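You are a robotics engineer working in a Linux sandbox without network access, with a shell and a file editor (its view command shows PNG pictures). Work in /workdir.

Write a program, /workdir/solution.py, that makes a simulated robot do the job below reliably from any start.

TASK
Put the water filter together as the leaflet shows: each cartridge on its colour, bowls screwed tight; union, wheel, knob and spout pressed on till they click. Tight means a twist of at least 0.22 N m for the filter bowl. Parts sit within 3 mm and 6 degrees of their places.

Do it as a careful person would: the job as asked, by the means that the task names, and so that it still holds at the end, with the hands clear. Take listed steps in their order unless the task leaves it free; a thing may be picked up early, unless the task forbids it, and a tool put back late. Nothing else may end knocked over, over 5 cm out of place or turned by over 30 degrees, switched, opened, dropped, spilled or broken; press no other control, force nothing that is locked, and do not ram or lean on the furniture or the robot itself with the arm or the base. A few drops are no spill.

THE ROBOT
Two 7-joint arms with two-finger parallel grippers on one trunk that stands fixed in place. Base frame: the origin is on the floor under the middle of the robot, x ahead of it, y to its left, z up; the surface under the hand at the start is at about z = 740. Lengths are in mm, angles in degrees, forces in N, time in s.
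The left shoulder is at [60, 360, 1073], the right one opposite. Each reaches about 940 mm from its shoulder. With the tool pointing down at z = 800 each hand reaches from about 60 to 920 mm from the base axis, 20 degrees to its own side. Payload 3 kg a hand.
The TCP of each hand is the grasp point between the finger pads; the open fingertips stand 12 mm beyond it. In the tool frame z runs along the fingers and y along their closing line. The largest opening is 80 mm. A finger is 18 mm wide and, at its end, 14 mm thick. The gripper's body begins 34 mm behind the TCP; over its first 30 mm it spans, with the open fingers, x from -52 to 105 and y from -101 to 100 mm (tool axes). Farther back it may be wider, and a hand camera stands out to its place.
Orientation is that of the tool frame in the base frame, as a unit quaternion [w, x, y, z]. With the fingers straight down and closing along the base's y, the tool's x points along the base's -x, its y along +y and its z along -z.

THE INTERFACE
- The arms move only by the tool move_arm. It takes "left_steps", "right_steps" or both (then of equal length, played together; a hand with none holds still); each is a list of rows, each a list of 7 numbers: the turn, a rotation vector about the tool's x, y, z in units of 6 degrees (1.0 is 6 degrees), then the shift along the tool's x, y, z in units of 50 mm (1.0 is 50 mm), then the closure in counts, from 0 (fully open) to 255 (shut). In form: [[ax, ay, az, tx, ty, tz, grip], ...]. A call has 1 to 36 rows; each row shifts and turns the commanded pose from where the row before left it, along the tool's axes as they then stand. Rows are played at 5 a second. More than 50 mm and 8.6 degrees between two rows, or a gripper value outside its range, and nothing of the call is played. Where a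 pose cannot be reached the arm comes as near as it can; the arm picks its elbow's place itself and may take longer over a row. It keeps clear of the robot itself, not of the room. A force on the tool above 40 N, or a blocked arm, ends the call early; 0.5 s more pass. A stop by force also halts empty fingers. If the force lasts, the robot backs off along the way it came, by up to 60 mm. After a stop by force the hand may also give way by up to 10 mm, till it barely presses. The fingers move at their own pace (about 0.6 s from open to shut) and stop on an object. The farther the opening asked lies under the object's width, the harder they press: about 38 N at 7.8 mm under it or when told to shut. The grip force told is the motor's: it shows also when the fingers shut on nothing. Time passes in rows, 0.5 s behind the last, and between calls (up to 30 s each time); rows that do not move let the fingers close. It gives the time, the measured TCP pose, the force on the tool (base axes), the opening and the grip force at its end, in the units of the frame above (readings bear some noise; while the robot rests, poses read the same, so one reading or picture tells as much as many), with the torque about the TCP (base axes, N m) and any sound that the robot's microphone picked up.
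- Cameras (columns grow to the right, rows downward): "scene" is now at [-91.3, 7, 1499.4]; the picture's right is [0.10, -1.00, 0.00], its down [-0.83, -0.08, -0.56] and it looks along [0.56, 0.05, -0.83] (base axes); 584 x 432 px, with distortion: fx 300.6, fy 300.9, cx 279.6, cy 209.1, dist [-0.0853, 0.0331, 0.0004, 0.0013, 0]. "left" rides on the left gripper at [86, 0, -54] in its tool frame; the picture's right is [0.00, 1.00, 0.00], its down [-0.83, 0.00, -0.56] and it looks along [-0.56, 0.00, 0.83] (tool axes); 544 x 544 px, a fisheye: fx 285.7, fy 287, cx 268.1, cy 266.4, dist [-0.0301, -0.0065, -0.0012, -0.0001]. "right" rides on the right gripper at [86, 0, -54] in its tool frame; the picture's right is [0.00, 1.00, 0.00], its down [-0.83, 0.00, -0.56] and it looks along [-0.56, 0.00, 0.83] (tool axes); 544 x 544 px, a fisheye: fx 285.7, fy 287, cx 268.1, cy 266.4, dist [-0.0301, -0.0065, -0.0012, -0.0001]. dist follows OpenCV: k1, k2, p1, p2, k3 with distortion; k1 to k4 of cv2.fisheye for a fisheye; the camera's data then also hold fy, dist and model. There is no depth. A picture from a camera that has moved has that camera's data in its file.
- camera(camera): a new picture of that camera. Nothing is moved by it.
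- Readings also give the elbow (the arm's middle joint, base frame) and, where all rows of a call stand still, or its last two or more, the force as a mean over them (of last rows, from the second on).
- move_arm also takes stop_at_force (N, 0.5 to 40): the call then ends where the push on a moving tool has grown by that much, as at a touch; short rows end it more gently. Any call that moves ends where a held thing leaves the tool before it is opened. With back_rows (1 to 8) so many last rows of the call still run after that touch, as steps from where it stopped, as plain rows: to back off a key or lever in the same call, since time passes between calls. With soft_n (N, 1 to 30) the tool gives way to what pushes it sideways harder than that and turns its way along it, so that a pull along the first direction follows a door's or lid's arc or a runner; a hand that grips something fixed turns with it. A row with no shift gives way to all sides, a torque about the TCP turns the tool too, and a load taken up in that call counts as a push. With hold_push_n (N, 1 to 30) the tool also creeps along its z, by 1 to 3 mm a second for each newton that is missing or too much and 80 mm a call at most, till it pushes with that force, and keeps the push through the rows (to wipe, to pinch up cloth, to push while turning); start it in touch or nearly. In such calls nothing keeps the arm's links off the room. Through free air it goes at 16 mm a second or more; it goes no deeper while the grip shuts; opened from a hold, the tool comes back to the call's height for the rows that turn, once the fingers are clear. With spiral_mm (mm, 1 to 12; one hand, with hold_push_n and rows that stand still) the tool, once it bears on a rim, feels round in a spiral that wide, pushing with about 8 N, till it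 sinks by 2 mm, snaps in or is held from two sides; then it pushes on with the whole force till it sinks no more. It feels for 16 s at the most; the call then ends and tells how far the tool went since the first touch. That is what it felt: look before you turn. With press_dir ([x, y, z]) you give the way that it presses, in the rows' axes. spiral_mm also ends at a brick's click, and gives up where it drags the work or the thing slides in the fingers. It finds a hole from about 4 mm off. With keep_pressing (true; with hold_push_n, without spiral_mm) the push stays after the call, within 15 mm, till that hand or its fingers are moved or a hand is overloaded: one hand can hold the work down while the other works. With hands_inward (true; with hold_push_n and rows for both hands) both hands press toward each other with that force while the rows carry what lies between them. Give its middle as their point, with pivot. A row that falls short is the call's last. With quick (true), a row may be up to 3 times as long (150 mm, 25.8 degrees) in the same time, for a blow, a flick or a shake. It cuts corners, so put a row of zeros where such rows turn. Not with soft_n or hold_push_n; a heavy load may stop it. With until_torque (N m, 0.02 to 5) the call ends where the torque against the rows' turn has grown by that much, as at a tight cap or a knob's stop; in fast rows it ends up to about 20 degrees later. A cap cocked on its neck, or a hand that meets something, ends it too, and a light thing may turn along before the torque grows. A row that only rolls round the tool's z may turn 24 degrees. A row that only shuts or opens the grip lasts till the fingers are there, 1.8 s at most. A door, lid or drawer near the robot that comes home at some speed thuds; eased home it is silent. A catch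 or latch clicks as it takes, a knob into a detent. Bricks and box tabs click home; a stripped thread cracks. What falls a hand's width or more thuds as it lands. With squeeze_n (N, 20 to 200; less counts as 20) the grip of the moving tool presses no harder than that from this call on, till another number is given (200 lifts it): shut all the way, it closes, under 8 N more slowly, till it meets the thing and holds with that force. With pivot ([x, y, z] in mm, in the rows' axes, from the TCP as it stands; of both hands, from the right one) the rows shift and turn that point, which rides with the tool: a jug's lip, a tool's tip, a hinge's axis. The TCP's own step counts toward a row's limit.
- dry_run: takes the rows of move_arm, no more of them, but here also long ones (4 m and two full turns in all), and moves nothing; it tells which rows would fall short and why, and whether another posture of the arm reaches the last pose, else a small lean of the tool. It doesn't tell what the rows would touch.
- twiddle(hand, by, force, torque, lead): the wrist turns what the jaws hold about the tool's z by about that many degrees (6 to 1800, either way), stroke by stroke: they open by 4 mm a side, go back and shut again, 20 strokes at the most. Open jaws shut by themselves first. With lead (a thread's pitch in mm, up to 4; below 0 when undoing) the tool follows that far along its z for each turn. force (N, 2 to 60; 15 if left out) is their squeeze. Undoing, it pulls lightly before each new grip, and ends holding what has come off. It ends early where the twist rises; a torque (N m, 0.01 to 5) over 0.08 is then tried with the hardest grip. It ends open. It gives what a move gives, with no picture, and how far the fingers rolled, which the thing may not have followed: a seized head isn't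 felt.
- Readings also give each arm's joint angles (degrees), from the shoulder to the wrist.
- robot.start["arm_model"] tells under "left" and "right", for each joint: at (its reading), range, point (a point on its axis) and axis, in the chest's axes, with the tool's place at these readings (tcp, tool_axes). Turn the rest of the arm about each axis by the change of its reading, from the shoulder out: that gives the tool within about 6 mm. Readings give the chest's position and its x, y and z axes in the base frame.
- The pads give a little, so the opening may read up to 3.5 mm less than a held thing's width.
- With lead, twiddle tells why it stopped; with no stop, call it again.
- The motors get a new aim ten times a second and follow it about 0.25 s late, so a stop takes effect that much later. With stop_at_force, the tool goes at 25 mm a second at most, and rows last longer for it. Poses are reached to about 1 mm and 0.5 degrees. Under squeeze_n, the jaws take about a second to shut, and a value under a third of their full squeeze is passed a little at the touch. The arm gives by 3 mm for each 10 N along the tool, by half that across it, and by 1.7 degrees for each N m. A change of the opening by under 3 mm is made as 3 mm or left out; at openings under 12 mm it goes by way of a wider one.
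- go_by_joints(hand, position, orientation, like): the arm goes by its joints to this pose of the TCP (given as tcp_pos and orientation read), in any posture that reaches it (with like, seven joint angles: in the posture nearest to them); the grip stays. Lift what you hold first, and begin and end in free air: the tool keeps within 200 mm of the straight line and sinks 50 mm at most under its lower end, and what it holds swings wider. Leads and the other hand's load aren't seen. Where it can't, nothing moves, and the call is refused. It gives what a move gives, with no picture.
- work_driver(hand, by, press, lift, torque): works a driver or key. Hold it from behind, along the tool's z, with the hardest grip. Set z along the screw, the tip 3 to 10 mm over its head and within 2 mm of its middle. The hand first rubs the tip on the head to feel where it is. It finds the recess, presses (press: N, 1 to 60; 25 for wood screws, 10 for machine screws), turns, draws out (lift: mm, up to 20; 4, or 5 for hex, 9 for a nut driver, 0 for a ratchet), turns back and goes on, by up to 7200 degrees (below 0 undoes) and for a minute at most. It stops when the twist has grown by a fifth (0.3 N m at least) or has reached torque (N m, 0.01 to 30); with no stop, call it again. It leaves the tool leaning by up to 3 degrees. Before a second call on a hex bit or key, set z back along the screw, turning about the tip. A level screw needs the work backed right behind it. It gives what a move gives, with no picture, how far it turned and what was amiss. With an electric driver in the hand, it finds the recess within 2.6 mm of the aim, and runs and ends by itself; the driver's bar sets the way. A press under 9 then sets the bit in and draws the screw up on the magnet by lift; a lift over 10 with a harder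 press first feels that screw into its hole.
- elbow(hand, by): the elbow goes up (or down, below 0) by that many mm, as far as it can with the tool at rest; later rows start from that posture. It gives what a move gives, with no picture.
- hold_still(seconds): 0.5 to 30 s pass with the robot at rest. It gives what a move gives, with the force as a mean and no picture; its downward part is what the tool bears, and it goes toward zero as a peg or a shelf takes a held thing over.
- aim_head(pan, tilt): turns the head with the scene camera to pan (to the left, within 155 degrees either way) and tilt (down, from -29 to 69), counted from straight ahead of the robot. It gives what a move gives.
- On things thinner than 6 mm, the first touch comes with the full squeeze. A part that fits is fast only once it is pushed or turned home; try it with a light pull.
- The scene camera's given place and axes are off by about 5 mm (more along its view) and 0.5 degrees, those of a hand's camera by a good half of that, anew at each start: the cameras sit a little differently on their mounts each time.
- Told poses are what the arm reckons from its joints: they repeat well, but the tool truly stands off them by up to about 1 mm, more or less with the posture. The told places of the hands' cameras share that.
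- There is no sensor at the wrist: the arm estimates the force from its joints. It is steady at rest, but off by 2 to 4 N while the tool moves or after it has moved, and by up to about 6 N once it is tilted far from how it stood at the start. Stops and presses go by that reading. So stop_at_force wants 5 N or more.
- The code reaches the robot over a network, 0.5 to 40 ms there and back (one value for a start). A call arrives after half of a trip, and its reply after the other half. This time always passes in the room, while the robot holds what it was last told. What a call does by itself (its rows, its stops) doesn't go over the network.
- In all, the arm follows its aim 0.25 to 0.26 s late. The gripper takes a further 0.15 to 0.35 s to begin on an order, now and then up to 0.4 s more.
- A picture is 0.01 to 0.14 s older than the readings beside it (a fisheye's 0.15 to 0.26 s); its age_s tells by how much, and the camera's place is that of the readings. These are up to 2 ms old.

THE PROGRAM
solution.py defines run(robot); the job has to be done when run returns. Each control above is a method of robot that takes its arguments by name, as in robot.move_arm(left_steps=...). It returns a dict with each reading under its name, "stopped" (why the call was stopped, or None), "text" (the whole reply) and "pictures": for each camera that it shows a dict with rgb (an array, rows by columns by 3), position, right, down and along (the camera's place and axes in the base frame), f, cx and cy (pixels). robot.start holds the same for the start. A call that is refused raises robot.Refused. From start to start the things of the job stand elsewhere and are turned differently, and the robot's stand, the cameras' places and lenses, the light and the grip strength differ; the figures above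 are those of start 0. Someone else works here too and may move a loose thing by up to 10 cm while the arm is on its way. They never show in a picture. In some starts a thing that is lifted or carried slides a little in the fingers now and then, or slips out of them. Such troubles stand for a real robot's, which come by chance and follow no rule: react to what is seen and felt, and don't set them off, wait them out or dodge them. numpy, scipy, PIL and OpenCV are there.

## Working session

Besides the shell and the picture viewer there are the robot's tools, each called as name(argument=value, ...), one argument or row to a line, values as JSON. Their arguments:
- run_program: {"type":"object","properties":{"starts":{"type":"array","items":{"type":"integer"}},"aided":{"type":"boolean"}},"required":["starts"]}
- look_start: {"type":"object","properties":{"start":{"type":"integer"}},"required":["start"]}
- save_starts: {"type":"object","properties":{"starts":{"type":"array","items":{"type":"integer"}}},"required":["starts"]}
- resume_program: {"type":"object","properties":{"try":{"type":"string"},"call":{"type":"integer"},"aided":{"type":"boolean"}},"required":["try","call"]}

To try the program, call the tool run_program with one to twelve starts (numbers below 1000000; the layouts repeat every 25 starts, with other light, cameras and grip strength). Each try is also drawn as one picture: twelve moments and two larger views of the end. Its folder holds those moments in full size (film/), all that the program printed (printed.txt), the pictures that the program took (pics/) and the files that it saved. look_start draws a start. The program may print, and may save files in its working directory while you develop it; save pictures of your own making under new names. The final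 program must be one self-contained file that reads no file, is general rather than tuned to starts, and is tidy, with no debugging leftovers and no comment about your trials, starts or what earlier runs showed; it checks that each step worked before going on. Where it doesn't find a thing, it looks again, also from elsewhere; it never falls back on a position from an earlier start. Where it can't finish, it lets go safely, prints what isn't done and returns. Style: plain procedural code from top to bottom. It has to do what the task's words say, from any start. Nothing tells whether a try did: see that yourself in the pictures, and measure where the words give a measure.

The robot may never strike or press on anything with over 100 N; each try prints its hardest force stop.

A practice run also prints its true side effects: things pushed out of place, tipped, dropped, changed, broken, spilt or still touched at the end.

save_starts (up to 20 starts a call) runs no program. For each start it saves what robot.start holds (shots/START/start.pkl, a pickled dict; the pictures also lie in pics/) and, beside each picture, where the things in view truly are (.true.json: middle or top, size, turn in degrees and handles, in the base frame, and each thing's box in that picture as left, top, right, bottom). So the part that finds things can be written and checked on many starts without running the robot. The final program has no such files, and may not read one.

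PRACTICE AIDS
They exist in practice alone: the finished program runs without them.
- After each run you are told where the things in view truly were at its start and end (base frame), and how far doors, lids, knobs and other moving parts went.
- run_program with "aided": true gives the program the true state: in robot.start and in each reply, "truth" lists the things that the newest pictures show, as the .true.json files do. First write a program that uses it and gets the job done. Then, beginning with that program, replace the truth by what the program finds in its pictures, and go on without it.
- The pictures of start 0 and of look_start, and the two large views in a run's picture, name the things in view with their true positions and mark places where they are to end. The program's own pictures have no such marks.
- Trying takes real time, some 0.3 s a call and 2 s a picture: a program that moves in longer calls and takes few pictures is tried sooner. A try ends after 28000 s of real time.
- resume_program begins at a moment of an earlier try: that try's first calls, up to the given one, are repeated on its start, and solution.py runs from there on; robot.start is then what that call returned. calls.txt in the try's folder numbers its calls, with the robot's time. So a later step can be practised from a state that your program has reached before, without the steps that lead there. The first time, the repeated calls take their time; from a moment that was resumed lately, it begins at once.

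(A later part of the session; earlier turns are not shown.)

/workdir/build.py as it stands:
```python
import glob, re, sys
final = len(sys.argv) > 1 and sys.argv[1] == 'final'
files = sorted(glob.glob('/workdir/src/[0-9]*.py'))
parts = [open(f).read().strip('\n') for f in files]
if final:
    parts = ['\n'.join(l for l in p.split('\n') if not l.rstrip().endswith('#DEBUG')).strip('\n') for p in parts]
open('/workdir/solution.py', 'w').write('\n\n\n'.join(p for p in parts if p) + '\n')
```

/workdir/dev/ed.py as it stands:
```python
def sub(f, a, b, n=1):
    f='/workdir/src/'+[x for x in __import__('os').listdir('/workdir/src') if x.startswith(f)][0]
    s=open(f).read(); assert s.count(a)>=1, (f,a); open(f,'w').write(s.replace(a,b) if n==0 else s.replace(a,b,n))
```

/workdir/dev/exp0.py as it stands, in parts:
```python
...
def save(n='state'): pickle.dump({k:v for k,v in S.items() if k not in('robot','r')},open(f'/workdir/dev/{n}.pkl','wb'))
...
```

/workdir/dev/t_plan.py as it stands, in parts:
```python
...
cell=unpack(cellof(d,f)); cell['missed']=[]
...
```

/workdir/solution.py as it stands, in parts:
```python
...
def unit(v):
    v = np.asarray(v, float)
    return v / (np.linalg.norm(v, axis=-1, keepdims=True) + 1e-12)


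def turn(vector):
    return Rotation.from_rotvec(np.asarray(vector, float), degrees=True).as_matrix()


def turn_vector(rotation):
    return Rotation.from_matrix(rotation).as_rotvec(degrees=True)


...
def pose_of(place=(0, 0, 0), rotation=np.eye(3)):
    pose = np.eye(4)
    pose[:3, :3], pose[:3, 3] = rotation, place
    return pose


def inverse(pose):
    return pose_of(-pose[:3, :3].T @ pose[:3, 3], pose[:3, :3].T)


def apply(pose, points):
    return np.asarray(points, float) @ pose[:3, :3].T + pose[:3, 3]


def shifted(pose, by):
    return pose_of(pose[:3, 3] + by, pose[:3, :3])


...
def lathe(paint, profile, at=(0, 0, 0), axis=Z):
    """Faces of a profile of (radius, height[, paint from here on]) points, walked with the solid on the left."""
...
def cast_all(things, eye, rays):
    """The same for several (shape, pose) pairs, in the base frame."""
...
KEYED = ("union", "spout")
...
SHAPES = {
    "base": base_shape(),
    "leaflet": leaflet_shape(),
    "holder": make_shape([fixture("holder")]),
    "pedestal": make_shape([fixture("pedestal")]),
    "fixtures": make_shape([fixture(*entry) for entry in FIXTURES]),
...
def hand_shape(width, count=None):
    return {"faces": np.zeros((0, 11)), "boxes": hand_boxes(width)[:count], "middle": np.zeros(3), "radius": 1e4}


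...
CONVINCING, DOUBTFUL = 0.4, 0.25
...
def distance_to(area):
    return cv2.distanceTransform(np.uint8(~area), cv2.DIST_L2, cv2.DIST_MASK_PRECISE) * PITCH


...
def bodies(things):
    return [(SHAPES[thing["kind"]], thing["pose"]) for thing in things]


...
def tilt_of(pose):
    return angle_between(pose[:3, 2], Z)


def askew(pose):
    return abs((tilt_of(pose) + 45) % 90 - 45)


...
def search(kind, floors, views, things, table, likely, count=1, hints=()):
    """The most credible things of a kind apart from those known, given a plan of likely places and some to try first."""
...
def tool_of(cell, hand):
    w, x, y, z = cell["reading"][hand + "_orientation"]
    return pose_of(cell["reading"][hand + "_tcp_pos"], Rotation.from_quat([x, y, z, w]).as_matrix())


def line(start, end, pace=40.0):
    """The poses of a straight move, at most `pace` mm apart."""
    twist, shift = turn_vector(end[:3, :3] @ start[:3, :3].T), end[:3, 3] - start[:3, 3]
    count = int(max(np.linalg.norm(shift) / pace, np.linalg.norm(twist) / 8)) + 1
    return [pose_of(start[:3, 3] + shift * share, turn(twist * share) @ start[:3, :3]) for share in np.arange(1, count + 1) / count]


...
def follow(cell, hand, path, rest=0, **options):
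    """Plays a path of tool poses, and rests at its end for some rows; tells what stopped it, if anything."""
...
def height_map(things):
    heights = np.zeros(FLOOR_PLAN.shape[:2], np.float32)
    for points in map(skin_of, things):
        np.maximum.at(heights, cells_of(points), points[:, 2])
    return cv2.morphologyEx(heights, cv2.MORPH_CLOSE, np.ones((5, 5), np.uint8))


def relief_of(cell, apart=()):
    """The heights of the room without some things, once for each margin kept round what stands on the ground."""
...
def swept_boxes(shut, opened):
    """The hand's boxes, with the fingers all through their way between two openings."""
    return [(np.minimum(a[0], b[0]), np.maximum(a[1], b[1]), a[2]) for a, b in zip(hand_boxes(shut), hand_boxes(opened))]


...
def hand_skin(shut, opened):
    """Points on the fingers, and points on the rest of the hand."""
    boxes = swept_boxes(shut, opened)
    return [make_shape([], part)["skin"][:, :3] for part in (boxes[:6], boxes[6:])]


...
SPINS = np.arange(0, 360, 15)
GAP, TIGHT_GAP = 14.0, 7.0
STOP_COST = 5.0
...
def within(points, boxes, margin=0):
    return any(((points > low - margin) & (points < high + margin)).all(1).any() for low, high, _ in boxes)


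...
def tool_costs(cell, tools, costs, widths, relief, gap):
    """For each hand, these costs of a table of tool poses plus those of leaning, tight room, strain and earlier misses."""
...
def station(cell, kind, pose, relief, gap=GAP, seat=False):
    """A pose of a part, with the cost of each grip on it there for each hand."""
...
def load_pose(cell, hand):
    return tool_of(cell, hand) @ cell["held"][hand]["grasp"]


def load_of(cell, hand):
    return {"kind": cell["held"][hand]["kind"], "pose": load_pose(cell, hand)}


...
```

```bash
cd /workdir/dev; cat > /tmp/e.py <<'E'
from ed import sub
sub('70','def within(points, boxes','def in_boxes(points, boxes')
sub('70','= within(points, swept','= in_boxes(points, swept')
sub('70','        within(apply(inverse(still) @ moving, np.vstack(hand_skin(width, width + GAP)) - back * Z), swept_boxes(held, held + GAP), 2)','        in_boxes(apply(inverse(still) @ moving, np.vstack(hand_skin(width, width + GAP)) - back * Z), swept_boxes(held, held + GAP), 2)')
sub('30','''    profile = [(28, 0), (28, 8), (22.6, 8), (22.6, 10.7), (0, 10.7)] if kind == "pedestal" else [(10.3, 0), (10.3, 13), (6.6, 13), (6.6, 0)]
    return lathe("mat", profile, (x, y, 0))''','''    profiles = {"pedestal": [(28, 0), (28, 8), (22.6, 8), (22.6, 10.7), (0, 10.7)], "holder": [(10.3, 0), (10.3, 13), (6.6, 13), (6.6, 0)]}
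    return lathe("mat", profiles[kind], (x, y, 0))'''.replace(', "holder"',',\n                "holder"'))
sub('40','''    free = [cast_all([(shape, pose), view["gripper"], *others], eye, unit(points + side * sideways - eye))[0] > reach - 1.5 for side in (-1, 1)]''',
'''    hiding = [(shape, pose), view["gripper"], *others]
    free = [cast_all(hiding, eye, unit(points + side * sideways - eye))[0] > reach - 1.5 for side in (-1, 1)]''')
sub('45','''        odd = 0.06 * np.clip(hovering - 1.5, 0, 6) + 0.01 * np.clip(askew(thing["pose"]) - 2, 0, 8) + 0.15 * (tilt_of(thing["pose"]) > 150)
''','''        upturned = tilt_of(thing["pose"]) > 150
        odd = 0.06 * np.clip(hovering - 1.5, 0, 6) + 0.01 * np.clip(askew(thing["pose"]) - 2, 0, 8) + 0.15 * upturned
''')
sub('50','''        if not stopped and "hold_push_n" not in options and max(np.linalg.norm(left[:3, 3]) / 2, np.linalg.norm(turn_vector(left[:3, :3]))) > 6:''',
'''        astray = np.linalg.norm(left[:3, 3]) > 12 or np.linalg.norm(turn_vector(left[:3, :3])) > 6
        if astray and not stopped and "hold_push_n" not in options:''')
sub('60','''    likely = np.clip(1.6 - distance_to(on_tray | (height_map([cell["base"], *earlier]) > 0)) / 200, 0.5, 1) * (distance_to(~on_table) > 12)
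''','''    afield = distance_to(on_tray | (height_map([cell["base"], *earlier]) > 0))
    likely = np.clip(1.6 - afield / 200, 0.5, 1) * (distance_to(~on_table) > 12)
''')
sub('60','''    for base in [base for base in known if base["rating"] > DOUBTFUL] or search(''','''    known = [base for base in known if base["rating"] > DOUBTFUL]
    for base in known or search(''')
sub('70','''((0, 0, -2), 31.8, (160, 180), 0), ((5, 0, 8.5)''','''((0, 0, -2), 31.8, (160, 180), 0),
              ((5, 0, 8.5)''')
sub('70','''((0, 0, -1), 25.2, (160, 180), 0), ((5, 0, 12)''','''((0, 0, -1), 25.2, (160, 180), 0),
             ((5, 0, 12)''')
sub('70','''(0, 10, 20), 0)] for kind, top in (("strainer"''','''(0, 10, 20), 0)]
       for kind, top in (("strainer"''')
sub('70','''        costs = np.add.outer(start[hand], taking if kind in KEYED else taking.min(1, keepdims=True) + 0 * SPINS) + end["onward"] + 3 * STOP_COST
''','''        seating = taking if kind in KEYED else taking.min(1, keepdims=True) + 0 * SPINS
        costs = np.add.outer(start[hand], seating) + end["onward"] + 3 * STOP_COST
''')
sub('70','''        start[hand] += extra + 2 * thing.get("looks", 1) ** 2 * (thing.get("seen by") != hand) + 25 * (start["pose"][:3, 2] @ thing["pose"][:3, 2] < 0)
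''','''        upturned = start["pose"][:3, 2] @ thing["pose"][:3, 2] < 0
        start[hand] += extra + 2 * thing.get("looks", 1) ** 2 * (thing.get("seen by") != hand) + 25 * upturned
''')
sub('70','''    goals = [{**station(cell, kind, seat, relief_of(cell, things if len(things) == 1 else ()), gap, seat=True), "onward": 0} for gap in (TIGHT_GAP + 1, TIGHT_GAP)]
''','''    relief = relief_of(cell, things if len(things) == 1 else ())
    goals = [{**station(cell, kind, seat, relief, gap, seat=True), "onward": 0} for gap in (TIGHT_GAP + 1, TIGHT_GAP)]
''')
sub('70','''            last = tool_costs(cell, pose_of(stroke) @ tools, np.where(np.isfinite(np.minimum(*first.values())), 0, np.inf), widths, without, 0)
''','''            open_ways = np.where(np.isfinite(np.minimum(*first.values())), 0, np.inf)
            last = tool_costs(cell, pose_of(stroke) @ tools, open_ways, widths, without, 0)
''')
sub('80','''            load.update(width=cell["reading"][hand + "_width"], grasp=inverse(tool_of(cell, hand)) @ shifted(load_pose(cell, hand), -25 * Z))
''','''            load["grasp"] = inverse(tool_of(cell, hand)) @ shifted(load_pose(cell, hand), -25 * Z)
            load["width"] = cell["reading"][hand + "_width"]
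''')
sub('80','''    hiding = [(hand_shape(load["width"]), tool_of(cell, hand)), (SHAPES[load["kind"]], load_pose(cell, hand)), *bodies(cell["things"][1:])]
''','''    hiding = [(hand_shape(load["width"]), tool_of(cell, hand)), *bodies([load_of(cell, hand), *cell["things"][1:]])]
''')
sub('85','''    pose, matched = max(fits, key=lambda fit: fit[1] - 0.025 * np.linalg.norm((fit[0] - before)[:2] @ [[70, -70], [0, 0], [0, 0], [1, 1]], axis=0).max())
''','''    moves = [np.linalg.norm(apply(pose - before, [70 * X, -70 * X])[:, :2], axis=1).max() for pose, _ in fits]
    pose, matched = fits[np.argmax([fit[1] - 0.025 * move for fit, move in zip(fits, moves)])]
''')
sub('85','''        path = line(tool_of(cell, hand), over, 2) + line(over, shifted(goal, Z * (15 if kind == "seal" else -4)), 1.5 if kind == "seal" else 2)
''','''        depth, pace, touch = (15, 1.5, 5) if kind == "seal" else (-4, 2, 8)
        path = line(tool_of(cell, hand), over, 2) + line(over, shifted(goal, Z * depth), pace)
''')
sub('85','follow(cell, hand, path, stop_at_force=5 if kind == "seal" else 8)','follow(cell, hand, path, stop_at_force=touch)')
E
python - < /tmp/e.py; cd ..; python build.py final; python - <<'E'
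import re, numpy as np
s=open('/workdir/solution.py').read()
print(max(map(len,s.split('\n'))), re.findall(r'\bwithin\(',s))
import solution as S
a=S.pose_of([1,2,3],S.turn(S.Z*10)); b=S.pose_of([2,1,3.5],S.turn(S.Z*11))
print(np.linalg.norm((a-b)[:2] @ [[70, -70], [0, 0], [0, 0], [1, 1]], axis=0).max(), np.linalg.norm(S.apply(a-b,[70*S.X,-70*S.X])[:,:2],axis=1).max())
E
cd dev; cat t_plan.py | head -20; python t_plan.py ../runs/051_start130 2>&1 | tail -5 | cut -c1-160
```

```text
138 []
2.518011454649889 2.518011454649889
from rd import *
d=sys.argv[1].split('/')[-1]
f='Offline' if os.path.exists(f'/workdir/runs/{d}/cellOffline.pkl.gz') else 'S1'
cell=unpack(cellof(d,f)); cell['missed']=[]
def show(m,kind):
    if not np.isfinite(m['cost']): return 'NONE'
    t=m['from']@m['grip']; return f"{m['hand'][0]}{m['cost']:.0f} L{angle_between(m['grip'][:3,2],-Z):.0f}"+(' H' if 'meeting' in m else '' if m['seats'] else f" t{tilt_of(m['to']):.0f}")
t0=time.time(); res=[]
for step in STEPS:
    out=[]; kind=step['kind']; seat=cell['base']['pose']@step['seat']
    for k in range(4):
        c=[t for t in cell['things'] if t['kind']==kind and 'seat' not in t]
        if not c: out.append('MISSING'); t={'kind':kind}; cell['things'].append(t); break
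        m=plan_move(cell,c,seat); out.append(show(m,kind))
        if not np.isfinite(m['cost']):
            p=plan_nudge(cell,c[0]); out.append(f"nudge{p['cost']:.0f} {p.get('stroke',Z).round(1)}")
            if np.isfinite(p['cost']): c[0]['pose']=shifted(c[0]['pose'],p['stroke']*0.85); t=c[0]; continue
        t=m.get('thing',c[0]); t['pose']=m.get('to',t['pose'])
        if not np.isfinite(m['cost']) or m['seats']: break
    t['pose']=seat; t['seat']=step['seat']
051_start130 21 black cartridge: l20 L90 t90, r12 L45 | bowl 1: l15 L60 t0, l2 L0 | bowl 2: r15 L50 t0, r2 L0 | bowl 3: r16 L60 t0, r2 L0 | strainer: l12 L45
```

```bash
cd /workdir; cp -r src /tmp/src_final1; cp solution.py /tmp/solution_final1.py; md5sum solution.py
```

```text
a8c5dd670c2f0018f37d6879cf8443f6  solution.py
```

run_program(
  starts=[201,207,210,215,216,217,218,220,223,224],
)

```text
start 201: the program ran to its end; ended at 1804 s after 979 calls; force stops 0; side effects: none; picture: runs/052_start201/film.png
truly, at the start (base frame, mm): filter base middle [470.0, 67.0, 770.0], turned 9.0 degrees; bowl seal middle [417.0, 287.0, 758.0], turned -88.0 degrees; sediment cartridge middle [502.0, 465.0, 790.0], turned 139.0 degrees; centring disc middle [415.0, 365.0, 760.0], turned -88.0 degrees; bowl seal middle [502.0, 289.0, 758.0], turned -88.0 degrees; carbon cartridge middle [624.0, 464.0, 790.0], turned -88.0 degrees; centring disc middle [326.0, 362.0, 759.0], turned 43.0 degrees; bowl seal middle [587.0, 291.0, 758.0], turned -88.0 degrees; mineral cartridge middle [421.0, 477.0, 790.0], turned -47.0 degrees; centring disc middle [561.0, 360.0, 759.0], turned 86.0 degrees; inlet strainer middle [514.0, 354.0, 764.0], turned 76.0 degrees; filter bowl middle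 [353.0, -234.0, 776.0], turned 35.0 degrees; filter bowl middle [488.0, -389.0, 776.0], turned -147.0 degrees; filter bowl middle [596.0, -289.0, 777.0], turned 74.0 degrees; hose union middle [341.0, 455.0, 764.0], turned 109.0 degrees; month wheel middle [504.0, -283.0, 756.0], turned -133.0 degrees
truly, at the end (base frame, mm): filter base middle [469.0, 67.0, 770.0], turned 9.0 degrees; bowl seal middle [556.0, 111.0, 777.0], turned -1.0 degrees; sediment cartridge middle [373.0, 82.0, 817.0], turned 1.0 degrees; centring disc middle [465.0, 97.0, 859.0], turned -28.0 degrees; bowl seal middle [374.0, 83.0, 777.0], turned -153.0 degrees; carbon cartridge middle [464.0, 97.0, 817.0], turned -78.0 degrees; centring disc middle [555.0, 111.0, 859.0], turned 24.0 degrees; bowl seal middle [464.0, 97.0, 777.0], turned -62.0 degrees; mineral cartridge middle [555.0, 111.0, 817.0], turned -160.0 degrees; centring disc middle [373.0, 82.0, 859.0], turned 84.0 degrees; filter bowl middle [464.0, 97.0, 837.0], turned 88.0 degrees; filter bowl middle [555.0, 112.0, 837.0], turned 127.0 degrees; filter bowl middle [373.0, 82.0, 837.0], turned 36.0 degrees; hose union middle [345.0, 4.0, 802.0], turned 10.0 degrees; month wheel middle [430.0, 18.0, 790.0], turned -166.0 degrees; flow knob middle [521.0, 33.0, 793.0], turned 111.0 degrees
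The filter is assembled.

start 207: the program ran to its end; ended at 2293 s after 1255 calls; force stops 1, the hardest at 40 N; side effects: none; picture: runs/052_start207/film.png
truly, at the start (base frame, mm): filter base middle [487.0, -88.0, 770.0], turned -90.0 degrees; bowl seal middle [464.0, 158.0, 758.0], turned -91.0 degrees; sediment cartridge middle [584.0, 330.0, 790.0], turned -98.0 degrees; centring disc middle [434.0, 346.0, 759.0], turned -166.0 degrees; bowl seal middle [549.0, 156.0, 758.0], turned -91.0 degrees; carbon cartridge middle [708.0, 340.0, 782.0], turned 71.0 degrees; centring disc middle [551.0, 234.0, 760.0], turned -91.0 degrees; bowl seal middle [634.0, 154.0, 758.0], turned -91.0 degrees; mineral cartridge middle [389.0, 124.0, 790.0], turned -140.0 degrees; centring disc middle [636.0, 232.0, 760.0], turned -91.0 degrees; inlet strainer middle [367.0, 271.0, 764.0], turned 104.0 degrees; filter bowl middle [481.0, -322.0, 777.0], turned -25.0 degrees; filter bowl middle [392.0, -376.0, 777.0], turned 163.0 degrees; filter bowl middle [455.0, -513.0, 776.0], turned -157.0 degrees; hose union middle [402.0, 222.0, 764.0], turned 172.0 degrees; month wheel middle [680.0, -494.0, 756.0], turned -107.0 degrees
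truly, at the end (base frame, mm): filter base middle [487.0, -88.0, 770.0], turned -90.0 degrees; bowl seal middle [517.0, -180.0, 777.0], turned 31.0 degrees; sediment cartridge middle [517.0, 5.0, 817.0], turned -97.0 degrees; centring disc middle [518.0, -180.0, 859.0], turned -168.0 degrees; bowl seal middle [517.0, -88.0, 777.0], turned -105.0 degrees; carbon cartridge middle [517.0, -88.0, 817.0], turned 87.0 degrees; centring disc middle [516.0, 5.0, 859.0], turned -136.0 degrees; bowl seal middle [518.0, 4.0, 777.0], turned -136.0 degrees; mineral cartridge middle [517.0, -179.0, 817.0], turned 116.0 degrees; centring disc middle [517.0, -88.0, 859.0], turned -103.0 degrees; filter bowl middle [517.0, -88.0, 837.0], turned 166.0 degrees; filter bowl middle [517.0, 4.0, 837.0], turned -136.0 degrees; filter bowl middle [517.0, -180.0, 837.0], turned -93.0 degrees; hose union middle [445.0, 45.0, 802.0], turned -90.0 degrees; month wheel middle [445.0, -42.0, 790.0], turned 38.0 degrees; flow knob middle [445.0, -134.0, 793.0], turned 11.0 degrees
The filter is assembled.

start 210: the program ran to its end; ended at 1662 s after 820 calls; force stops 0; side effects: none; picture: runs/052_start210/film.png
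truly, at the start (base frame, mm): filter base middle [469.0, 26.0, 770.0], turned 110.0 degrees; bowl seal middle [494.0, 263.0, 758.0], turned -85.0 degrees; sediment cartridge middle [405.0, 245.0, 790.0], turned 38.0 degrees; centring disc middle [427.0, 357.0, 759.0], turned 92.0 degrees; bowl seal middle [579.0, 271.0, 758.0], turned -85.0 degrees; carbon cartridge middle [683.0, 416.0, 790.0], turned -65.0 degrees; centring disc middle [572.0, 349.0, 760.0], turned -85.0 degrees; bowl seal middle [663.0, 278.0, 758.0], turned -85.0 degrees; mineral cartridge middle [507.0, 452.0, 790.0], turned 26.0 degrees; centring disc middle [657.0, 356.0, 760.0], turned -85.0 degrees; inlet strainer middle [435.0, 407.0, 764.0], turned 130.0 degrees; filter bowl middle [481.0, -276.0, 777.0], turned -129.0 degrees; filter bowl middle [633.0, -325.0, 776.0], turned 83.0 degrees; filter bowl middle [684.0, -271.0, 776.0], turned -130.0 degrees; hose union middle [345.0, 378.0, 757.0], turned 25.0 degrees; month wheel middle [360.0, -192.0, 748.0], turned -129.0 degrees
truly, at the end (base frame, mm): filter base middle [468.0, 26.0, 770.0], turned 110.0 degrees; bowl seal middle [409.0, 103.0, 777.0], turned -110.0 degrees; sediment cartridge middle [471.0, -70.0, 817.0], turned 104.0 degrees; centring disc middle [410.0, 103.0, 859.0], turned 67.0 degrees; bowl seal middle [440.0, 16.0, 777.0], turned -64.0 degrees; carbon cartridge middle [440.0, 17.0, 817.0], turned -61.0 degrees; centring disc middle [471.0, -70.0, 859.0], turned 9.0 degrees; bowl seal middle [472.0, -71.0, 777.0], turned -139.0 degrees; mineral cartridge middle [409.0, 103.0, 817.0], turned -88.0 degrees; centring disc middle [440.0, 16.0, 859.0], turned 15.0 degrees; filter bowl middle [409.0, 103.0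, 837.0], turned -59.0 degrees; filter bowl middle [440.0, 16.0, 837.0], turned -6.0 degrees; filter bowl middle [471.0, -70.0, 837.0], turned 69.0 degrees; hose union middle [552.0, -84.0, 802.0], turned 109.0 degrees; month wheel middle [523.0, -3.0, 790.0], turned -128.0 degrees; flow knob middle [492.0, 84.0, 793.0], turned -168.0 degrees
The filter is assembled.

start 215: the program ran to its end; ended at 1739 s after 909 calls; force stops 0; side effects: none; picture: runs/052_start215/film.png
truly, at the start (base frame, mm): filter base middle [561.0, -62.0, 770.0], turned -96.0 degrees; bowl seal middle [434.0, 163.0, 758.0], turned -88.0 degrees; sediment cartridge middle [486.0, 417.0, 758.0], turned 1.0 degrees; centring disc middle [432.0, 241.0, 760.0], turned -88.0 degrees; bowl seal middle [519.0, 165.0, 758.0], turned -88.0 degrees; carbon cartridge middle [571.0, 344.0, 790.0], turned -75.0 degrees; centring disc middle [517.0, 243.0, 760.0], turned -88.0 degrees; bowl seal middle [604.0, 168.0, 758.0], turned -88.0 degrees; mineral cartridge middle [416.0, 345.0, 790.0], turned 12.0 degrees; centring disc middle [577.0, 242.0, 759.0], turned 94.0 degrees; inlet strainer middle [466.0, 295.0, 764.0], turned -92.0 degrees; filter bowl middle [560.0, -365.0, 777.0], turned -136.0 degrees; filter bowl middle [594.0, -520.0, 776.0], turned -164.0 degrees; filter bowl middle [491.0, -510.0, 776.0], turned -155.0 degrees; hose union middle [341.0, 282.0, 764.0], turned -53.0 degrees; month wheel middle [376.0, -396.0, 756.0], turned 8.0 degrees
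truly, at the end (base frame, mm): filter base middle [561.0, -60.0, 770.0], turned -96.0 degrees; bowl seal middle [582.0, -155.0, 777.0], turned 86.0 degrees; sediment cartridge middle [600.0, 28.0, 817.0], turned 129.0 degrees; centring disc middle [590.0, -64.0, 859.0], turned -77.0 degrees; bowl seal middle [591.0, -63.0, 777.0], turned 13.0 degrees; carbon cartridge middle [590.0, -64.0, 817.0], turned -111.0 degrees; centring disc middle [600.0, 28.0, 859.0], turned -123.0 degrees; bowl seal middle [600.0, 28.0, 777.0], turned -94.0 degrees; mineral cartridge middle [581.0, -155.0, 817.0], turned -37.0 degrees; centring disc middle [581.0, -155.0, 859.0], turned -69.0 degrees; filter bowl middle [600.0, 28.0, 837.0], turned 175.0 degrees; filter bowl middle [591.0, -63.0, 837.0], turned -25.0 degrees; filter bowl middle [581.0, -155.0, 837.0], turned -62.0 degrees; hose union middle [532.0, 76.0, 802.0], turned -96.0 degrees; month wheel middle [524.0, -10.0, 790.0], turned 85.0 degrees; flow knob middle [514.0, -102.0, 793.0], turned 150.0 degrees
The filter is assembled.

start 216: the program ran to its end; ended at 1670 s after 812 calls; force stops 0; side effects: none; picture: runs/052_start216/film.png
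truly, at the start (base frame, mm): filter base middle [411.0, -93.0, 770.0], turned 72.0 degrees; bowl seal middle [430.0, 163.0, 758.0], turned -90.0 degrees; sediment cartridge middle [447.0, 346.0, 790.0], turned 130.0 degrees; centring disc middle [366.0, 370.0, 751.0], turned -175.0 degrees; bowl seal middle [515.0, 163.0, 758.0], turned -90.0 degrees; carbon cartridge middle [621.0, 337.0, 790.0], turned -170.0 degrees; centring disc middle [515.0, 241.0, 760.0], turned -90.0 degrees; bowl seal middle [600.0, 163.0, 758.0], turned -90.0 degrees; mineral cartridge middle [385.0, 233.0, 790.0], turned -16.0 degrees; centring disc middle [542.0, 303.0, 759.0], turned -26.0 degrees; inlet strainer middle [373.0, 123.0, 764.0], turned 104.0 degrees; filter bowl middle [628.0, -308.0, 776.0], turned 112.0 degrees; filter bowl middle [610.0, -471.0, 777.0], turned 79.0 degrees; filter bowl middle [508.0, -432.0, 777.0], turned 163.0 degrees; hose union middle [317.0, 119.0, 761.0], turned -64.0 degrees; month wheel middle [383.0, -494.0, 756.0], turned -129.0 degrees
truly, at the end (base frame, mm): filter base middle [409.0, -92.0, 770.0], turned 72.0 degrees; bowl seal middle [410.0, 5.0, 777.0], turned -109.0 degrees; sediment cartridge middle [352.0, -170.0, 817.0], turned 112.0 degrees; centring disc middle [410.0, 5.0, 859.0], turned 121.0 degrees; bowl seal middle [380.0, -83.0, 777.0], turned -93.0 degrees; carbon cartridge middle [380.0, -83.0, 817.0], turned 126.0 degrees; centring disc middle [352.0, -170.0, 859.0], turned -177.0 degrees; bowl seal middle [351.0, -171.0, 777.0], turned 26.0 degrees; mineral cartridge middle [409.0, 5.0, 817.0], turned -49.0 degrees; centring disc middle [381.0, -83.0, 859.0], turned -44.0 degrees; filter bowl middle [410.0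, 5.0, 837.0], turned -36.0 degrees; filter bowl middle [351.0, -170.0, 837.0], turned -97.0 degrees; filter bowl middle [380.0, -83.0, 837.0], turned 8.0 degrees; hose union middle [407.0, -231.0, 802.0], turned 71.0 degrees; month wheel middle [434.0, -149.0, 790.0], turned -42.0 degrees; flow knob middle [463.0, -62.0, 793.0], turned 72.0 degrees
The filter is assembled.

start 217: the program ran to its end; ended at 1688 s after 838 calls; force stops 0; side effects: none; picture: runs/052_start217/film.png
truly, at the start (base frame, mm): filter base middle [352.0, -6.0, 770.0], turned 85.0 degrees; bowl seal middle [380.0, 213.0, 758.0], turned -90.0 degrees; sediment cartridge middle [490.0, 474.0, 758.0], turned 0.0 degrees; centring disc middle [608.0, 405.0, 751.0], turned 11.0 degrees; bowl seal middle [465.0, 213.0, 758.0], turned -90.0 degrees; carbon cartridge middle [501.0, 361.0, 790.0], turned 3.0 degrees; centring disc middle [404.0, 323.0, 759.0], turned -25.0 degrees; bowl seal middle [550.0, 213.0, 758.0], turned -90.0 degrees; mineral cartridge middle [310.0, 378.0, 790.0], turned -79.0 degrees; centring disc middle [550.0, 291.0, 760.0], turned -90.0 degrees; inlet strainer middle [430.0, 416.0, 756.0], turned -139.0 degrees; filter bowl middle [317.0, -294.0, 776.0], turned -110.0 degrees; filter bowl middle [426.0, -290.0, 776.0], turned 170.0 degrees; filter bowl middle [551.0, -426.0, 777.0], turned 166.0 degrees; hose union middle [305.0, 274.0, 764.0], turned -143.0 degrees; month wheel middle [417.0, -442.0, 756.0], turned -108.0 degrees
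truly, at the end (base frame, mm): filter base middle [350.0, -6.0, 770.0], turned 85.0 degrees; bowl seal middle [329.0, 88.0, 777.0], turned -109.0 degrees; sediment cartridge middle [312.0, -94.0, 817.0], turned 10.0 degrees; centring disc middle [312.0, -94.0, 859.0], turned 95.0 degrees; bowl seal middle [320.0, -3.0, 777.0], turned -5.0 degrees; carbon cartridge middle [320.0, -3.0, 817.0], turned 13.0 degrees; centring disc middle [330.0, 89.0, 859.0], turned -77.0 degrees; bowl seal middle [312.0, -96.0, 777.0], turned 37.0 degrees; mineral cartridge middle [329.0, 88.0, 817.0], turned -127.0 degrees; centring disc middle [320.0, -4.0, 859.0], turned -64.0 degrees; filter bowl middle [320.0, -3.0, 837.0], turned -59.0 degrees; filter bowl middle [329.0, 88.0, 837.0], turned 105.0 degrees; filter bowl middle [312.0, -95.0, 838.0], turned 47.0 degrees; hose union middle [379.0, -142.0, 802.0], turned 84.0 degrees; month wheel middle [388.0, -56.0, 790.0], turned -68.0 degrees; flow knob middle [396.0, 36.0, 793.0], turned -90.0 degrees
The filter is assembled.

start 218: the program ran to its end; ended at 1640 s after 848 calls; force stops 0; side effects: none; picture: runs/052_start218/film.png
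truly, at the start (base frame, mm): filter base middle [473.0, 2.0, 770.0], turned -158.0 degrees; bowl seal middle [422.0, 257.0, 758.0], turned -93.0 degrees; sediment cartridge middle [555.0, 411.0, 790.0], turned -89.0 degrees; centring disc middle [427.0, 335.0, 760.0], turned -93.0 degrees; bowl seal middle [507.0, 253.0, 758.0], turned -93.0 degrees; carbon cartridge middle [618.0, 503.0, 759.0], turned 170.0 degrees; centring disc middle [512.0, 331.0, 760.0], turned -93.0 degrees; bowl seal middle [592.0, 248.0, 758.0], turned -93.0 degrees; mineral cartridge middle [444.0, 395.0, 790.0], turned 81.0 degrees; centring disc middle [616.0, 344.0, 759.0], turned 122.0 degrees; inlet strainer middle [388.0, 445.0, 764.0], turned 91.0 degrees; filter bowl middle [547.0, -222.0, 777.0], turned 144.0 degrees; filter bowl middle [486.0, -404.0, 776.0], turned -177.0 degrees; filter bowl middle [371.0, -398.0, 776.0], turned -145.0 degrees; hose union middle [342.0, 340.0, 764.0], turned -128.0 degrees; month wheel middle [311.0, -281.0, 753.0], turned -73.0 degrees
truly, at the end (base frame, mm): filter base middle [474.0, 1.0, 770.0], turned -158.0 degrees; bowl seal middle [400.0, -62.0, 777.0], turned -44.0 degrees; sediment cartridge middle [570.0, 8.0, 817.0], turned -173.0 degrees; centring disc middle [485.0, -27.0, 859.0], turned 107.0 degrees; bowl seal middle [485.0, -26.0, 777.0], turned -97.0 degrees; carbon cartridge middle [484.0, -27.0, 817.0], turned -47.0 degrees; centring disc middle [570.0, 8.0, 859.0], turned -101.0 degrees; bowl seal middle [570.0, 8.0, 777.0], turned -103.0 degrees; mineral cartridge middle [399.0, -61.0, 817.0], turned -3.0 degrees; centring disc middle [400.0, -62.0, 859.0], turned -135.0 degrees; filter bowl middle [570.0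, 8.0, 837.0], turned -73.0 degrees; filter bowl middle [485.0, -26.0, 837.0], turned 35.0 degrees; filter bowl middle [399.0, -61.0, 837.0], turned -12.0 degrees; hose union middle [581.0, 90.0, 802.0], turned -158.0 degrees; month wheel middle [501.0, 58.0, 790.0], turned 46.0 degrees; flow knob middle [415.0, 23.0, 793.0], turned 41.0 degrees
The filter is assembled.

start 220: the program ran to its end; ended at 3333 s after 1983 calls; force stops 0; side effects: none; picture: runs/052_start220/film.png
truly, at the start (base frame, mm): filter base middle [514.0, 158.0, 770.0], turned -173.0 degrees; bowl seal middle [479.0, 344.0, 758.0], turned -90.0 degrees; sediment cartridge middle [399.0, 508.0, 790.0], turned -83.0 degrees; centring disc middle [574.0, 515.0, 759.0], turned -20.0 degrees; bowl seal middle [564.0, 344.0, 758.0], turned -90.0 degrees; carbon cartridge middle [442.0, 429.0, 790.0], turned -154.0 degrees; centring disc middle [529.0, 420.0, 759.0], turned -135.0 degrees; bowl seal middle [649.0, 344.0, 758.0], turned -90.0 degrees; mineral cartridge middle [505.0, 488.0, 790.0], turned 168.0 degrees; centring disc middle [707.0, 494.0, 751.0], turned 37.0 degrees; inlet strainer middle [385.0, 561.0, 756.0], turned 174.0 degrees; filter bowl middle [674.0, -158.0, 777.0], turned -176.0 degrees; filter bowl middle [694.0, -279.0, 776.0], turned -102.0 degrees; filter bowl middle [390.0, -227.0, 776.0], turned 139.0 degrees; hose union middle [362.0, 402.0, 761.0], turned -104.0 degrees; month wheel middle [575.0, -156.0, 756.0], turned -178.0 degrees
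truly, at the end (base frame, mm): filter base middle [514.0, 158.0, 770.0], turned -173.0 degrees; bowl seal middle [518.0, 127.0, 777.0], turned 97.0 degrees; sediment cartridge middle [609.0, 139.0, 817.0], turned 56.0 degrees; centring disc middle [609.0, 139.0, 859.0], turned -117.0 degrees; bowl seal middle [427.0, 117.0, 777.0], turned 18.0 degrees; carbon cartridge middle [518.0, 128.0, 817.0], turned -27.0 degrees; centring disc middle [426.0, 115.0, 859.0], turned 53.0 degrees; bowl seal middle [609.0, 140.0, 777.0], turned -141.0 degrees; mineral cartridge middle [426.0, 116.0, 817.0], turned -21.0 degrees; centring disc middle [517.0, 127.0, 859.0], turned -119.0 degrees; filter bowl middle [609.0, 140.0, 837.0], turned -118.0 degrees; filter bowl middle [518.0, 128.0, 837.0], turned -68.0 degrees; filter bowl middle [426.0, 116.0, 837.0], turned -15.0 degrees; hose union middle [640.0, 216.0, 802.0], turned -173.0 degrees; month wheel middle [554.0, 205.0, 790.0], turned 55.0 degrees; flow knob middle [463.0, 193.0, 793.0], turned 4.0 degrees
The filter is assembled.

start 223: the program ran to its end; ended at 1895 s after 1001 calls; force stops 2, the hardest at 90 N; side effects: none; picture: runs/052_start223/film.png
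truly, at the start (base frame, mm): filter base middle [536.0, 95.0, 770.0], turned 12.0 degrees; bowl seal middle [476.0, 346.0, 758.0], turned -89.0 degrees; sediment cartridge middle [556.0, 536.0, 790.0], turned -98.0 degrees; centring disc middle [474.0, 424.0, 760.0], turned -89.0 degrees; bowl seal middle [561.0, 348.0, 758.0], turned -89.0 degrees; carbon cartridge middle [637.0, 492.0, 790.0], turned 84.0 degrees; centring disc middle [709.0, 557.0, 751.0], turned -35.0 degrees; bowl seal middle [646.0, 349.0, 758.0], turned -89.0 degrees; mineral cartridge middle [433.0, 535.0, 790.0], turned -72.0 degrees; centring disc middle [674.0, 436.0, 759.0], turned 4.0 degrees; inlet strainer middle [404.0, 307.0, 764.0], turned 84.0 degrees; filter bowl middle [574.0, -277.0, 776.0], turned -120.0 degrees; filter bowl middle [622.0, -124.0, 777.0], turned 30.0 degrees; filter bowl middle [521.0, -153.0, 777.0], turned 114.0 degrees; hose union middle [366.0, 368.0, 763.0], turned -166.0 degrees; month wheel middle [443.0, -66.0, 756.0], turned -60.0 degrees
truly, at the end (base frame, mm): filter base middle [535.0, 95.0, 770.0], turned 12.0 degrees; bowl seal middle [620.0, 144.0, 777.0], turned -166.0 degrees; sediment cartridge middle [439.0, 105.0, 817.0], turned -145.0 degrees; centring disc middle [619.0, 144.0, 859.0], turned 148.0 degrees; bowl seal middle [530.0, 125.0, 777.0], turned 104.0 degrees; carbon cartridge middle [529.0, 124.0, 817.0], turned 6.0 degrees; centring disc middle [529.0, 124.0, 859.0], turned 97.0 degrees; bowl seal middle [440.0, 105.0, 777.0], turned -45.0 degrees; mineral cartridge middle [619.0, 144.0, 817.0], turned -29.0 degrees; centring disc middle [439.0, 105.0, 859.0], turned -28.0 degrees; filter bowl middle [439.0, 105.0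, 837.0], turned 164.0 degrees; filter bowl middle [529.0, 125.0, 837.0], turned -154.0 degrees; filter bowl middle [619.0, 144.0, 837.0], turned 70.0 degrees; hose union middle [415.0, 26.0, 802.0], turned 12.0 degrees; month wheel middle [499.0, 44.0, 790.0], turned -48.0 degrees; flow knob middle [589.0, 64.0, 793.0], turned 142.0 degrees
The filter is assembled.

start 224: the program ran to its end; ended at 1229 s after 862 calls; force stops 1, the hardest at 40 N; side effects: purifier sediment on the floor; picture: runs/052_start224/film.png
truly, at the start (base frame, mm): filter base middle [479.0, 110.0, 770.0], turned 23.0 degrees; bowl seal middle [430.0, 313.0, 758.0], turned -90.0 degrees; sediment cartridge middle [489.0, 570.0, 758.0], turned -179.0 degrees; centring disc middle [306.0, 313.0, 751.0], turned 72.0 degrees; bowl seal middle [515.0, 313.0, 758.0], turned -90.0 degrees; carbon cartridge middle [714.0, 476.0, 758.0], turned -85.0 degrees; centring disc middle [515.0, 391.0, 760.0], turned -90.0 degrees; bowl seal middle [600.0, 313.0, 758.0], turned -90.0 degrees; mineral cartridge middle [404.0, 565.0, 758.0], turned 3.0 degrees; centring disc middle [569.0, 504.0, 759.0], turned 146.0 degrees; inlet strainer middle [355.0, 459.0, 764.0], turned 172.0 degrees; filter bowl middle [425.0, -374.0, 776.0], turned -168.0 degrees; filter bowl middle [595.0, -176.0, 776.0], turned 177.0 degrees; filter bowl middle [335.0, -185.0, 776.0], turned -108.0 degrees; hose union middle [423.0, 438.0, 764.0], turned 173.0 degrees; month wheel middle [444.0, -245.0, 756.0], turned -101.0 degrees
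truly, at the end (base frame, mm): filter base middle [479.0, 110.0, 770.0], turned 23.0 degrees; bowl seal middle [553.0, 174.0, 777.0], turned -92.0 degrees; sediment cartridge middle [210.0, 698.0, 19.0], turned -135.0 degrees; centring disc middle [306.0, 313.0, 751.0], turned 72.0 degrees; bowl seal middle [383.0, 101.0, 778.0], turned -92.0 degrees; carbon cartridge middle [714.0, 476.0, 758.0], turned -85.0 degrees; centring disc middle [518.0, 389.0, 760.0], turned -94.0 degrees; bowl seal middle [468.0, 138.0, 777.0], turned -141.0 degrees; mineral cartridge middle [404.0, 565.0, 758.0], turned 3.0 degrees; centring disc middle [572.0, 529.0, 752.0], turned 152.0 degrees; inlet strainer middle [361.0, 456.0, 764.0], turned 168.0 degrees; filter bowl middle [425.0, -374.0, 776.0], turned -168.0 degrees; filter bowl middle [595.0, -176.0, 776.0], turned 177.0 degrees; filter bowl middle [335.0, -185.0, 776.0], turned -108.0 degrees; hose union middle [432.0, 433.0, 764.0], turned 174.0 degrees; month wheel middle [444.0, -245.0, 756.0], turned -101.0 degrees
Not done: cream cartridge, black cartridge, orange cartridge, disc 1, disc 2, disc 3, bowl 1, bowl 2, bowl 3, strainer, union, wheel, knob, spout
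```

```bash
cd /workdir; ls runs/052_start224 runs/052_start224/film; ls runs/052_start224/pics | head -3; cat runs/052_start224/pics/$(ls runs/052_start224/pics | grep json | sed -n 50p); sed -n 225,250p runs/052_start224/calls.txt | cut -c1-150
```

```text
runs/052_start224:
calls.txt
film
film.png
pics
printed.txt
solution.py

runs/052_start224/film:
00_0s.png
01_42s.png
02_80s.png
03_127s.png
04_212s.png
05_293s.png
06_370s.png
07_521s.png
08_726s.png
09_902s.png
10_1055s.png
11_1229s.png
000_left.json
000_left.png
000_right.json
{"position": [675.5, 353.5, 879.7], "right": [0.5051, -0.863, 0.0028], "down": [-0.7147, -0.4165, 0.5621], "along": [-0.4839, -0.2859, -0.8271], "f": 285.7, "cx": 268.1, "cy": 266.4, "fy": 287.0, "dist": [-0.0301, -0.0065, -0.0012, -0.0001], "model": "fisheye", "age_s": 0.233}225 323.4 s move_arm
226 324.3 s move_arm
227 324.5 s dry_run
228 330.1 s move_arm
229 330.2 s dry_run
230 332.9 s move_arm
231 332.9 s camera
232 333.0 s dry_run
233 336.2 s move_arm
234 336.2 s camera
235 336.3 s dry_run
236 339.8 s move_arm
237 339.8 s camera
238 340.0 s dry_run
239 343.1 s move_arm
240 343.1 s camera
241 343.2 s dry_run
242 346.8 s move_arm
243 347.7 s elbow
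244 347.7 s dry_run
245 351.1 s move_arm
246 351.1 s camera
247 351.2 s dry_run
248 354.3 s move_arm
249 354.3 s camera
250 354.5 s dry_run
```

View /workdir/runs/052_start224/film.png

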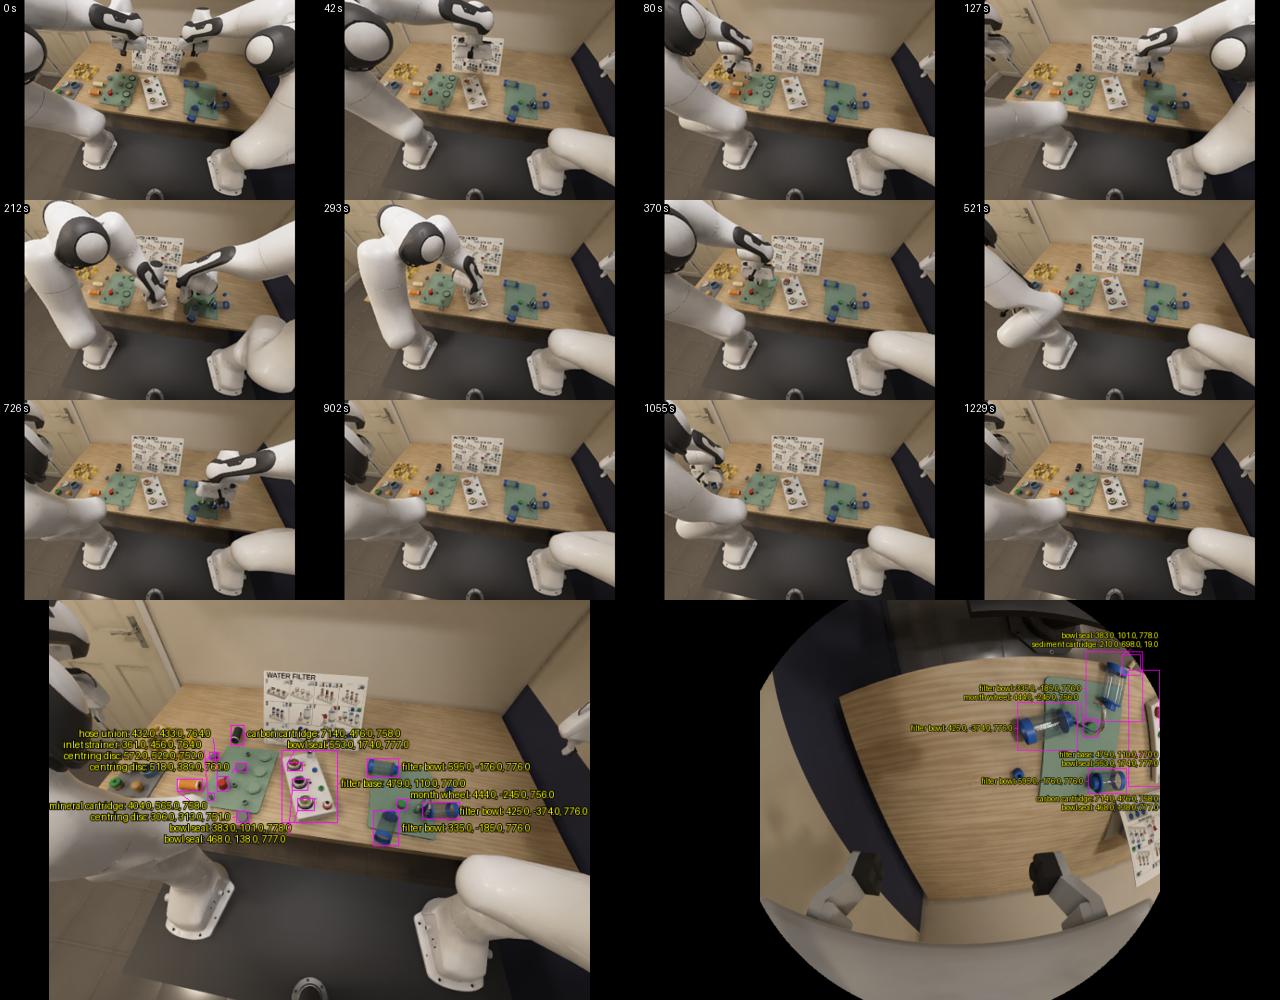

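```bash
cd /workdir; cat > dev/trace.py <<'E'
# list a final-build try's hand pictures with call number and time, and the non-routine calls between them
import sys,glob,json,numpy as np
d='/workdir/runs/'+sys.argv[1]; a,b=float(sys.argv[2]),float(sys.argv[3])
fs=sorted((f for f in glob.glob(d+'/pics/*.json') if not f.split('/')[-1].startswith('000')),key=lambda f:int(f.split('/')[-1].split('_')[0])); k=0; between=[]
for l in open(d+'/calls.txt'):
    n,t,_,name=l.split()[:4]; t=float(t)
    if name=='camera':
        j=json.load(open(fs[k]))
        if a<=t<=b: print(''.join(between),n,round(t),fs[k].split('/')[-1][:-5],np.round(j['position']).astype(int).tolist())
        k+=1; between=[]
    else: between.append({'move_arm':'m','dry_run':'.','elbow':'e','twiddle':'T','go_by_joints':'J'}.get(name,'?'))
E
python dev/trace.py 052_start224 290 620 | paste - - | cut -c1-150
```

```text
m.mmmmmm.m 206 298 236_left [478, 222, 889]	.m 209 302 239_left [488, 410, 853]
.m 212 307 242_left [396, 330, 901]	e.m 216 314 247_left [497, 371, 855]
.mmm.m 223 322 254_left [626, 224, 896]	mmm.m.m 231 333 263_right [352, -446, 1146]
.m 234 336 266_right [593, -447, 1131]	.m 237 340 269_right [595, -116, 1132]
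.m 240 343 272_right [362, -115, 1146]	.me.m 246 351 279_left [351, 433, 1146]
.m 249 354 282_left [595, 433, 1130]	.m 252 358 285_left [595, 103, 1131]
.m 255 361 288_left [363, 102, 1146]	.m 258 367 291_left [405, 320, 1013]
.m 261 370 295_left [331, 319, 1016]	.m 264 372 298_left [253, 319, 1016]
.m 267 375 301_left [252, 469, 1016]	.m 270 377 304_left [332, 469, 1016]
.m 273 379 307_left [404, 468, 1012]	.m 276 382 310_left [404, 619, 1012]
.m 279 384 313_left [332, 618, 1016]	.m 282 386 316_left [252, 619, 1017]
.me.m 288 394 323_right [402, -100, 1011]	.m 291 397 326_right [330, -101, 1016]
.m 294 399 329_right [251, -101, 1017]	.m 297 402 332_right [251, -249, 1016]
.m 300 404 335_right [330, -251, 1016]	.m 303 406 338_right [404, -250, 1012]
.m 306 409 341_right [403, -400, 1012]	.m 309 411 345_right [332, -400, 1017]
.m 312 413 348_right [251, -400, 1016]	.m.m 317 452 354_left [464, 176, 910]
.m 320 456 357_left [550, 261, 912]	m.m 324 460 361_left [550, 261, 912]
m.mmmmmmm.m 336 479 374_left [619, 226, 888]	.m 339 488 377_left [404, 568, 890]
.m 342 493 381_left [533, 642, 893]	.m 345 500 384_left [487, 668, 868]
.mmm.m 352 511 391_left [138, 770, 838]	mmmm.m 359 525 399_left [177, 682, 888]
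e.m 363 531 403_left [149, 802, 839]	.m.m 368 538 408_right [397, -435, 1146]
.m 371 542 411_right [639, -435, 1132]	.m 374 545 414_right [638, -106, 1131]
.m 377 548 418_right [407, -105, 1146]	.m.m 382 555 423_left [398, 443, 1146]
e.m 386 560 427_left [640, 444, 1131]	.m 389 564 430_left [640, 114, 1132]
e.m 393 568 434_left [408, 114, 1146]	.m 396 574 437_left [550, 318, 1003]
.m 399 577 440_left [425, 318, 1011]	.m 402 580 444_left [299, 317, 1016]
.m 405 582 447_left [298, 468, 1015]	.m 408 585 450_left [426, 468, 1011]
.m 411 588 453_left [550, 468, 1002]	.m 414 590 456_left [551, 618, 1003]
.m 417 593 459_left [425, 617, 1010]	.m 420 596 462_left [299, 617, 1016]
.m.m 425 603 467_right [550, -101, 1002]	.m 428 606 470_right [424, -101, 1011]
.m 431 609 473_right [298, -103, 1017]	.m 434 611 477_right [297, -250, 1016]
.m 437 614 480_right [425, -253, 1010]	.m 440 617 483_right [550, -251, 1001]
.m 443 619 486_right [550, -401, 1002]	
```

```bash
cd /workdir; python - <<'E'
from PIL import Image, ImageDraw
n=[377,381,384,391,399,403]
W=Image.new('RGB',(1140,760))
for k,i in enumerate(n):
    im=Image.open(f'runs/052_start224/pics/{i}_left.png').convert('RGB').resize((380,380)); ImageDraw.Draw(im).text((4,4),str(i),fill='yellow'); W.paste(im,(k%3*380,k//3*380))
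W.save('/tmp/m.png')
E
sed -n 345,364p runs/052_start224/calls.txt | paste - - - -
```

```text
345 500.2 s camera	346 500.3 s dry_run	347 503.9 s move_arm	348 505.7 s move_arm
349 507.0 s move_arm	350 507.1 s dry_run	351 511.0 s move_arm	352 511.0 s camera
353 512.5 s move_arm	354 516.4 s move_arm	355 517.7 s move_arm	356 519.0 s move_arm
357 520.5 s dry_run	358 524.6 s move_arm	359 524.7 s camera	360 526.0 s elbow
361 526.1 s dry_run	362 530.8 s move_arm	363 530.8 s camera	364 531.3 s dry_run
```

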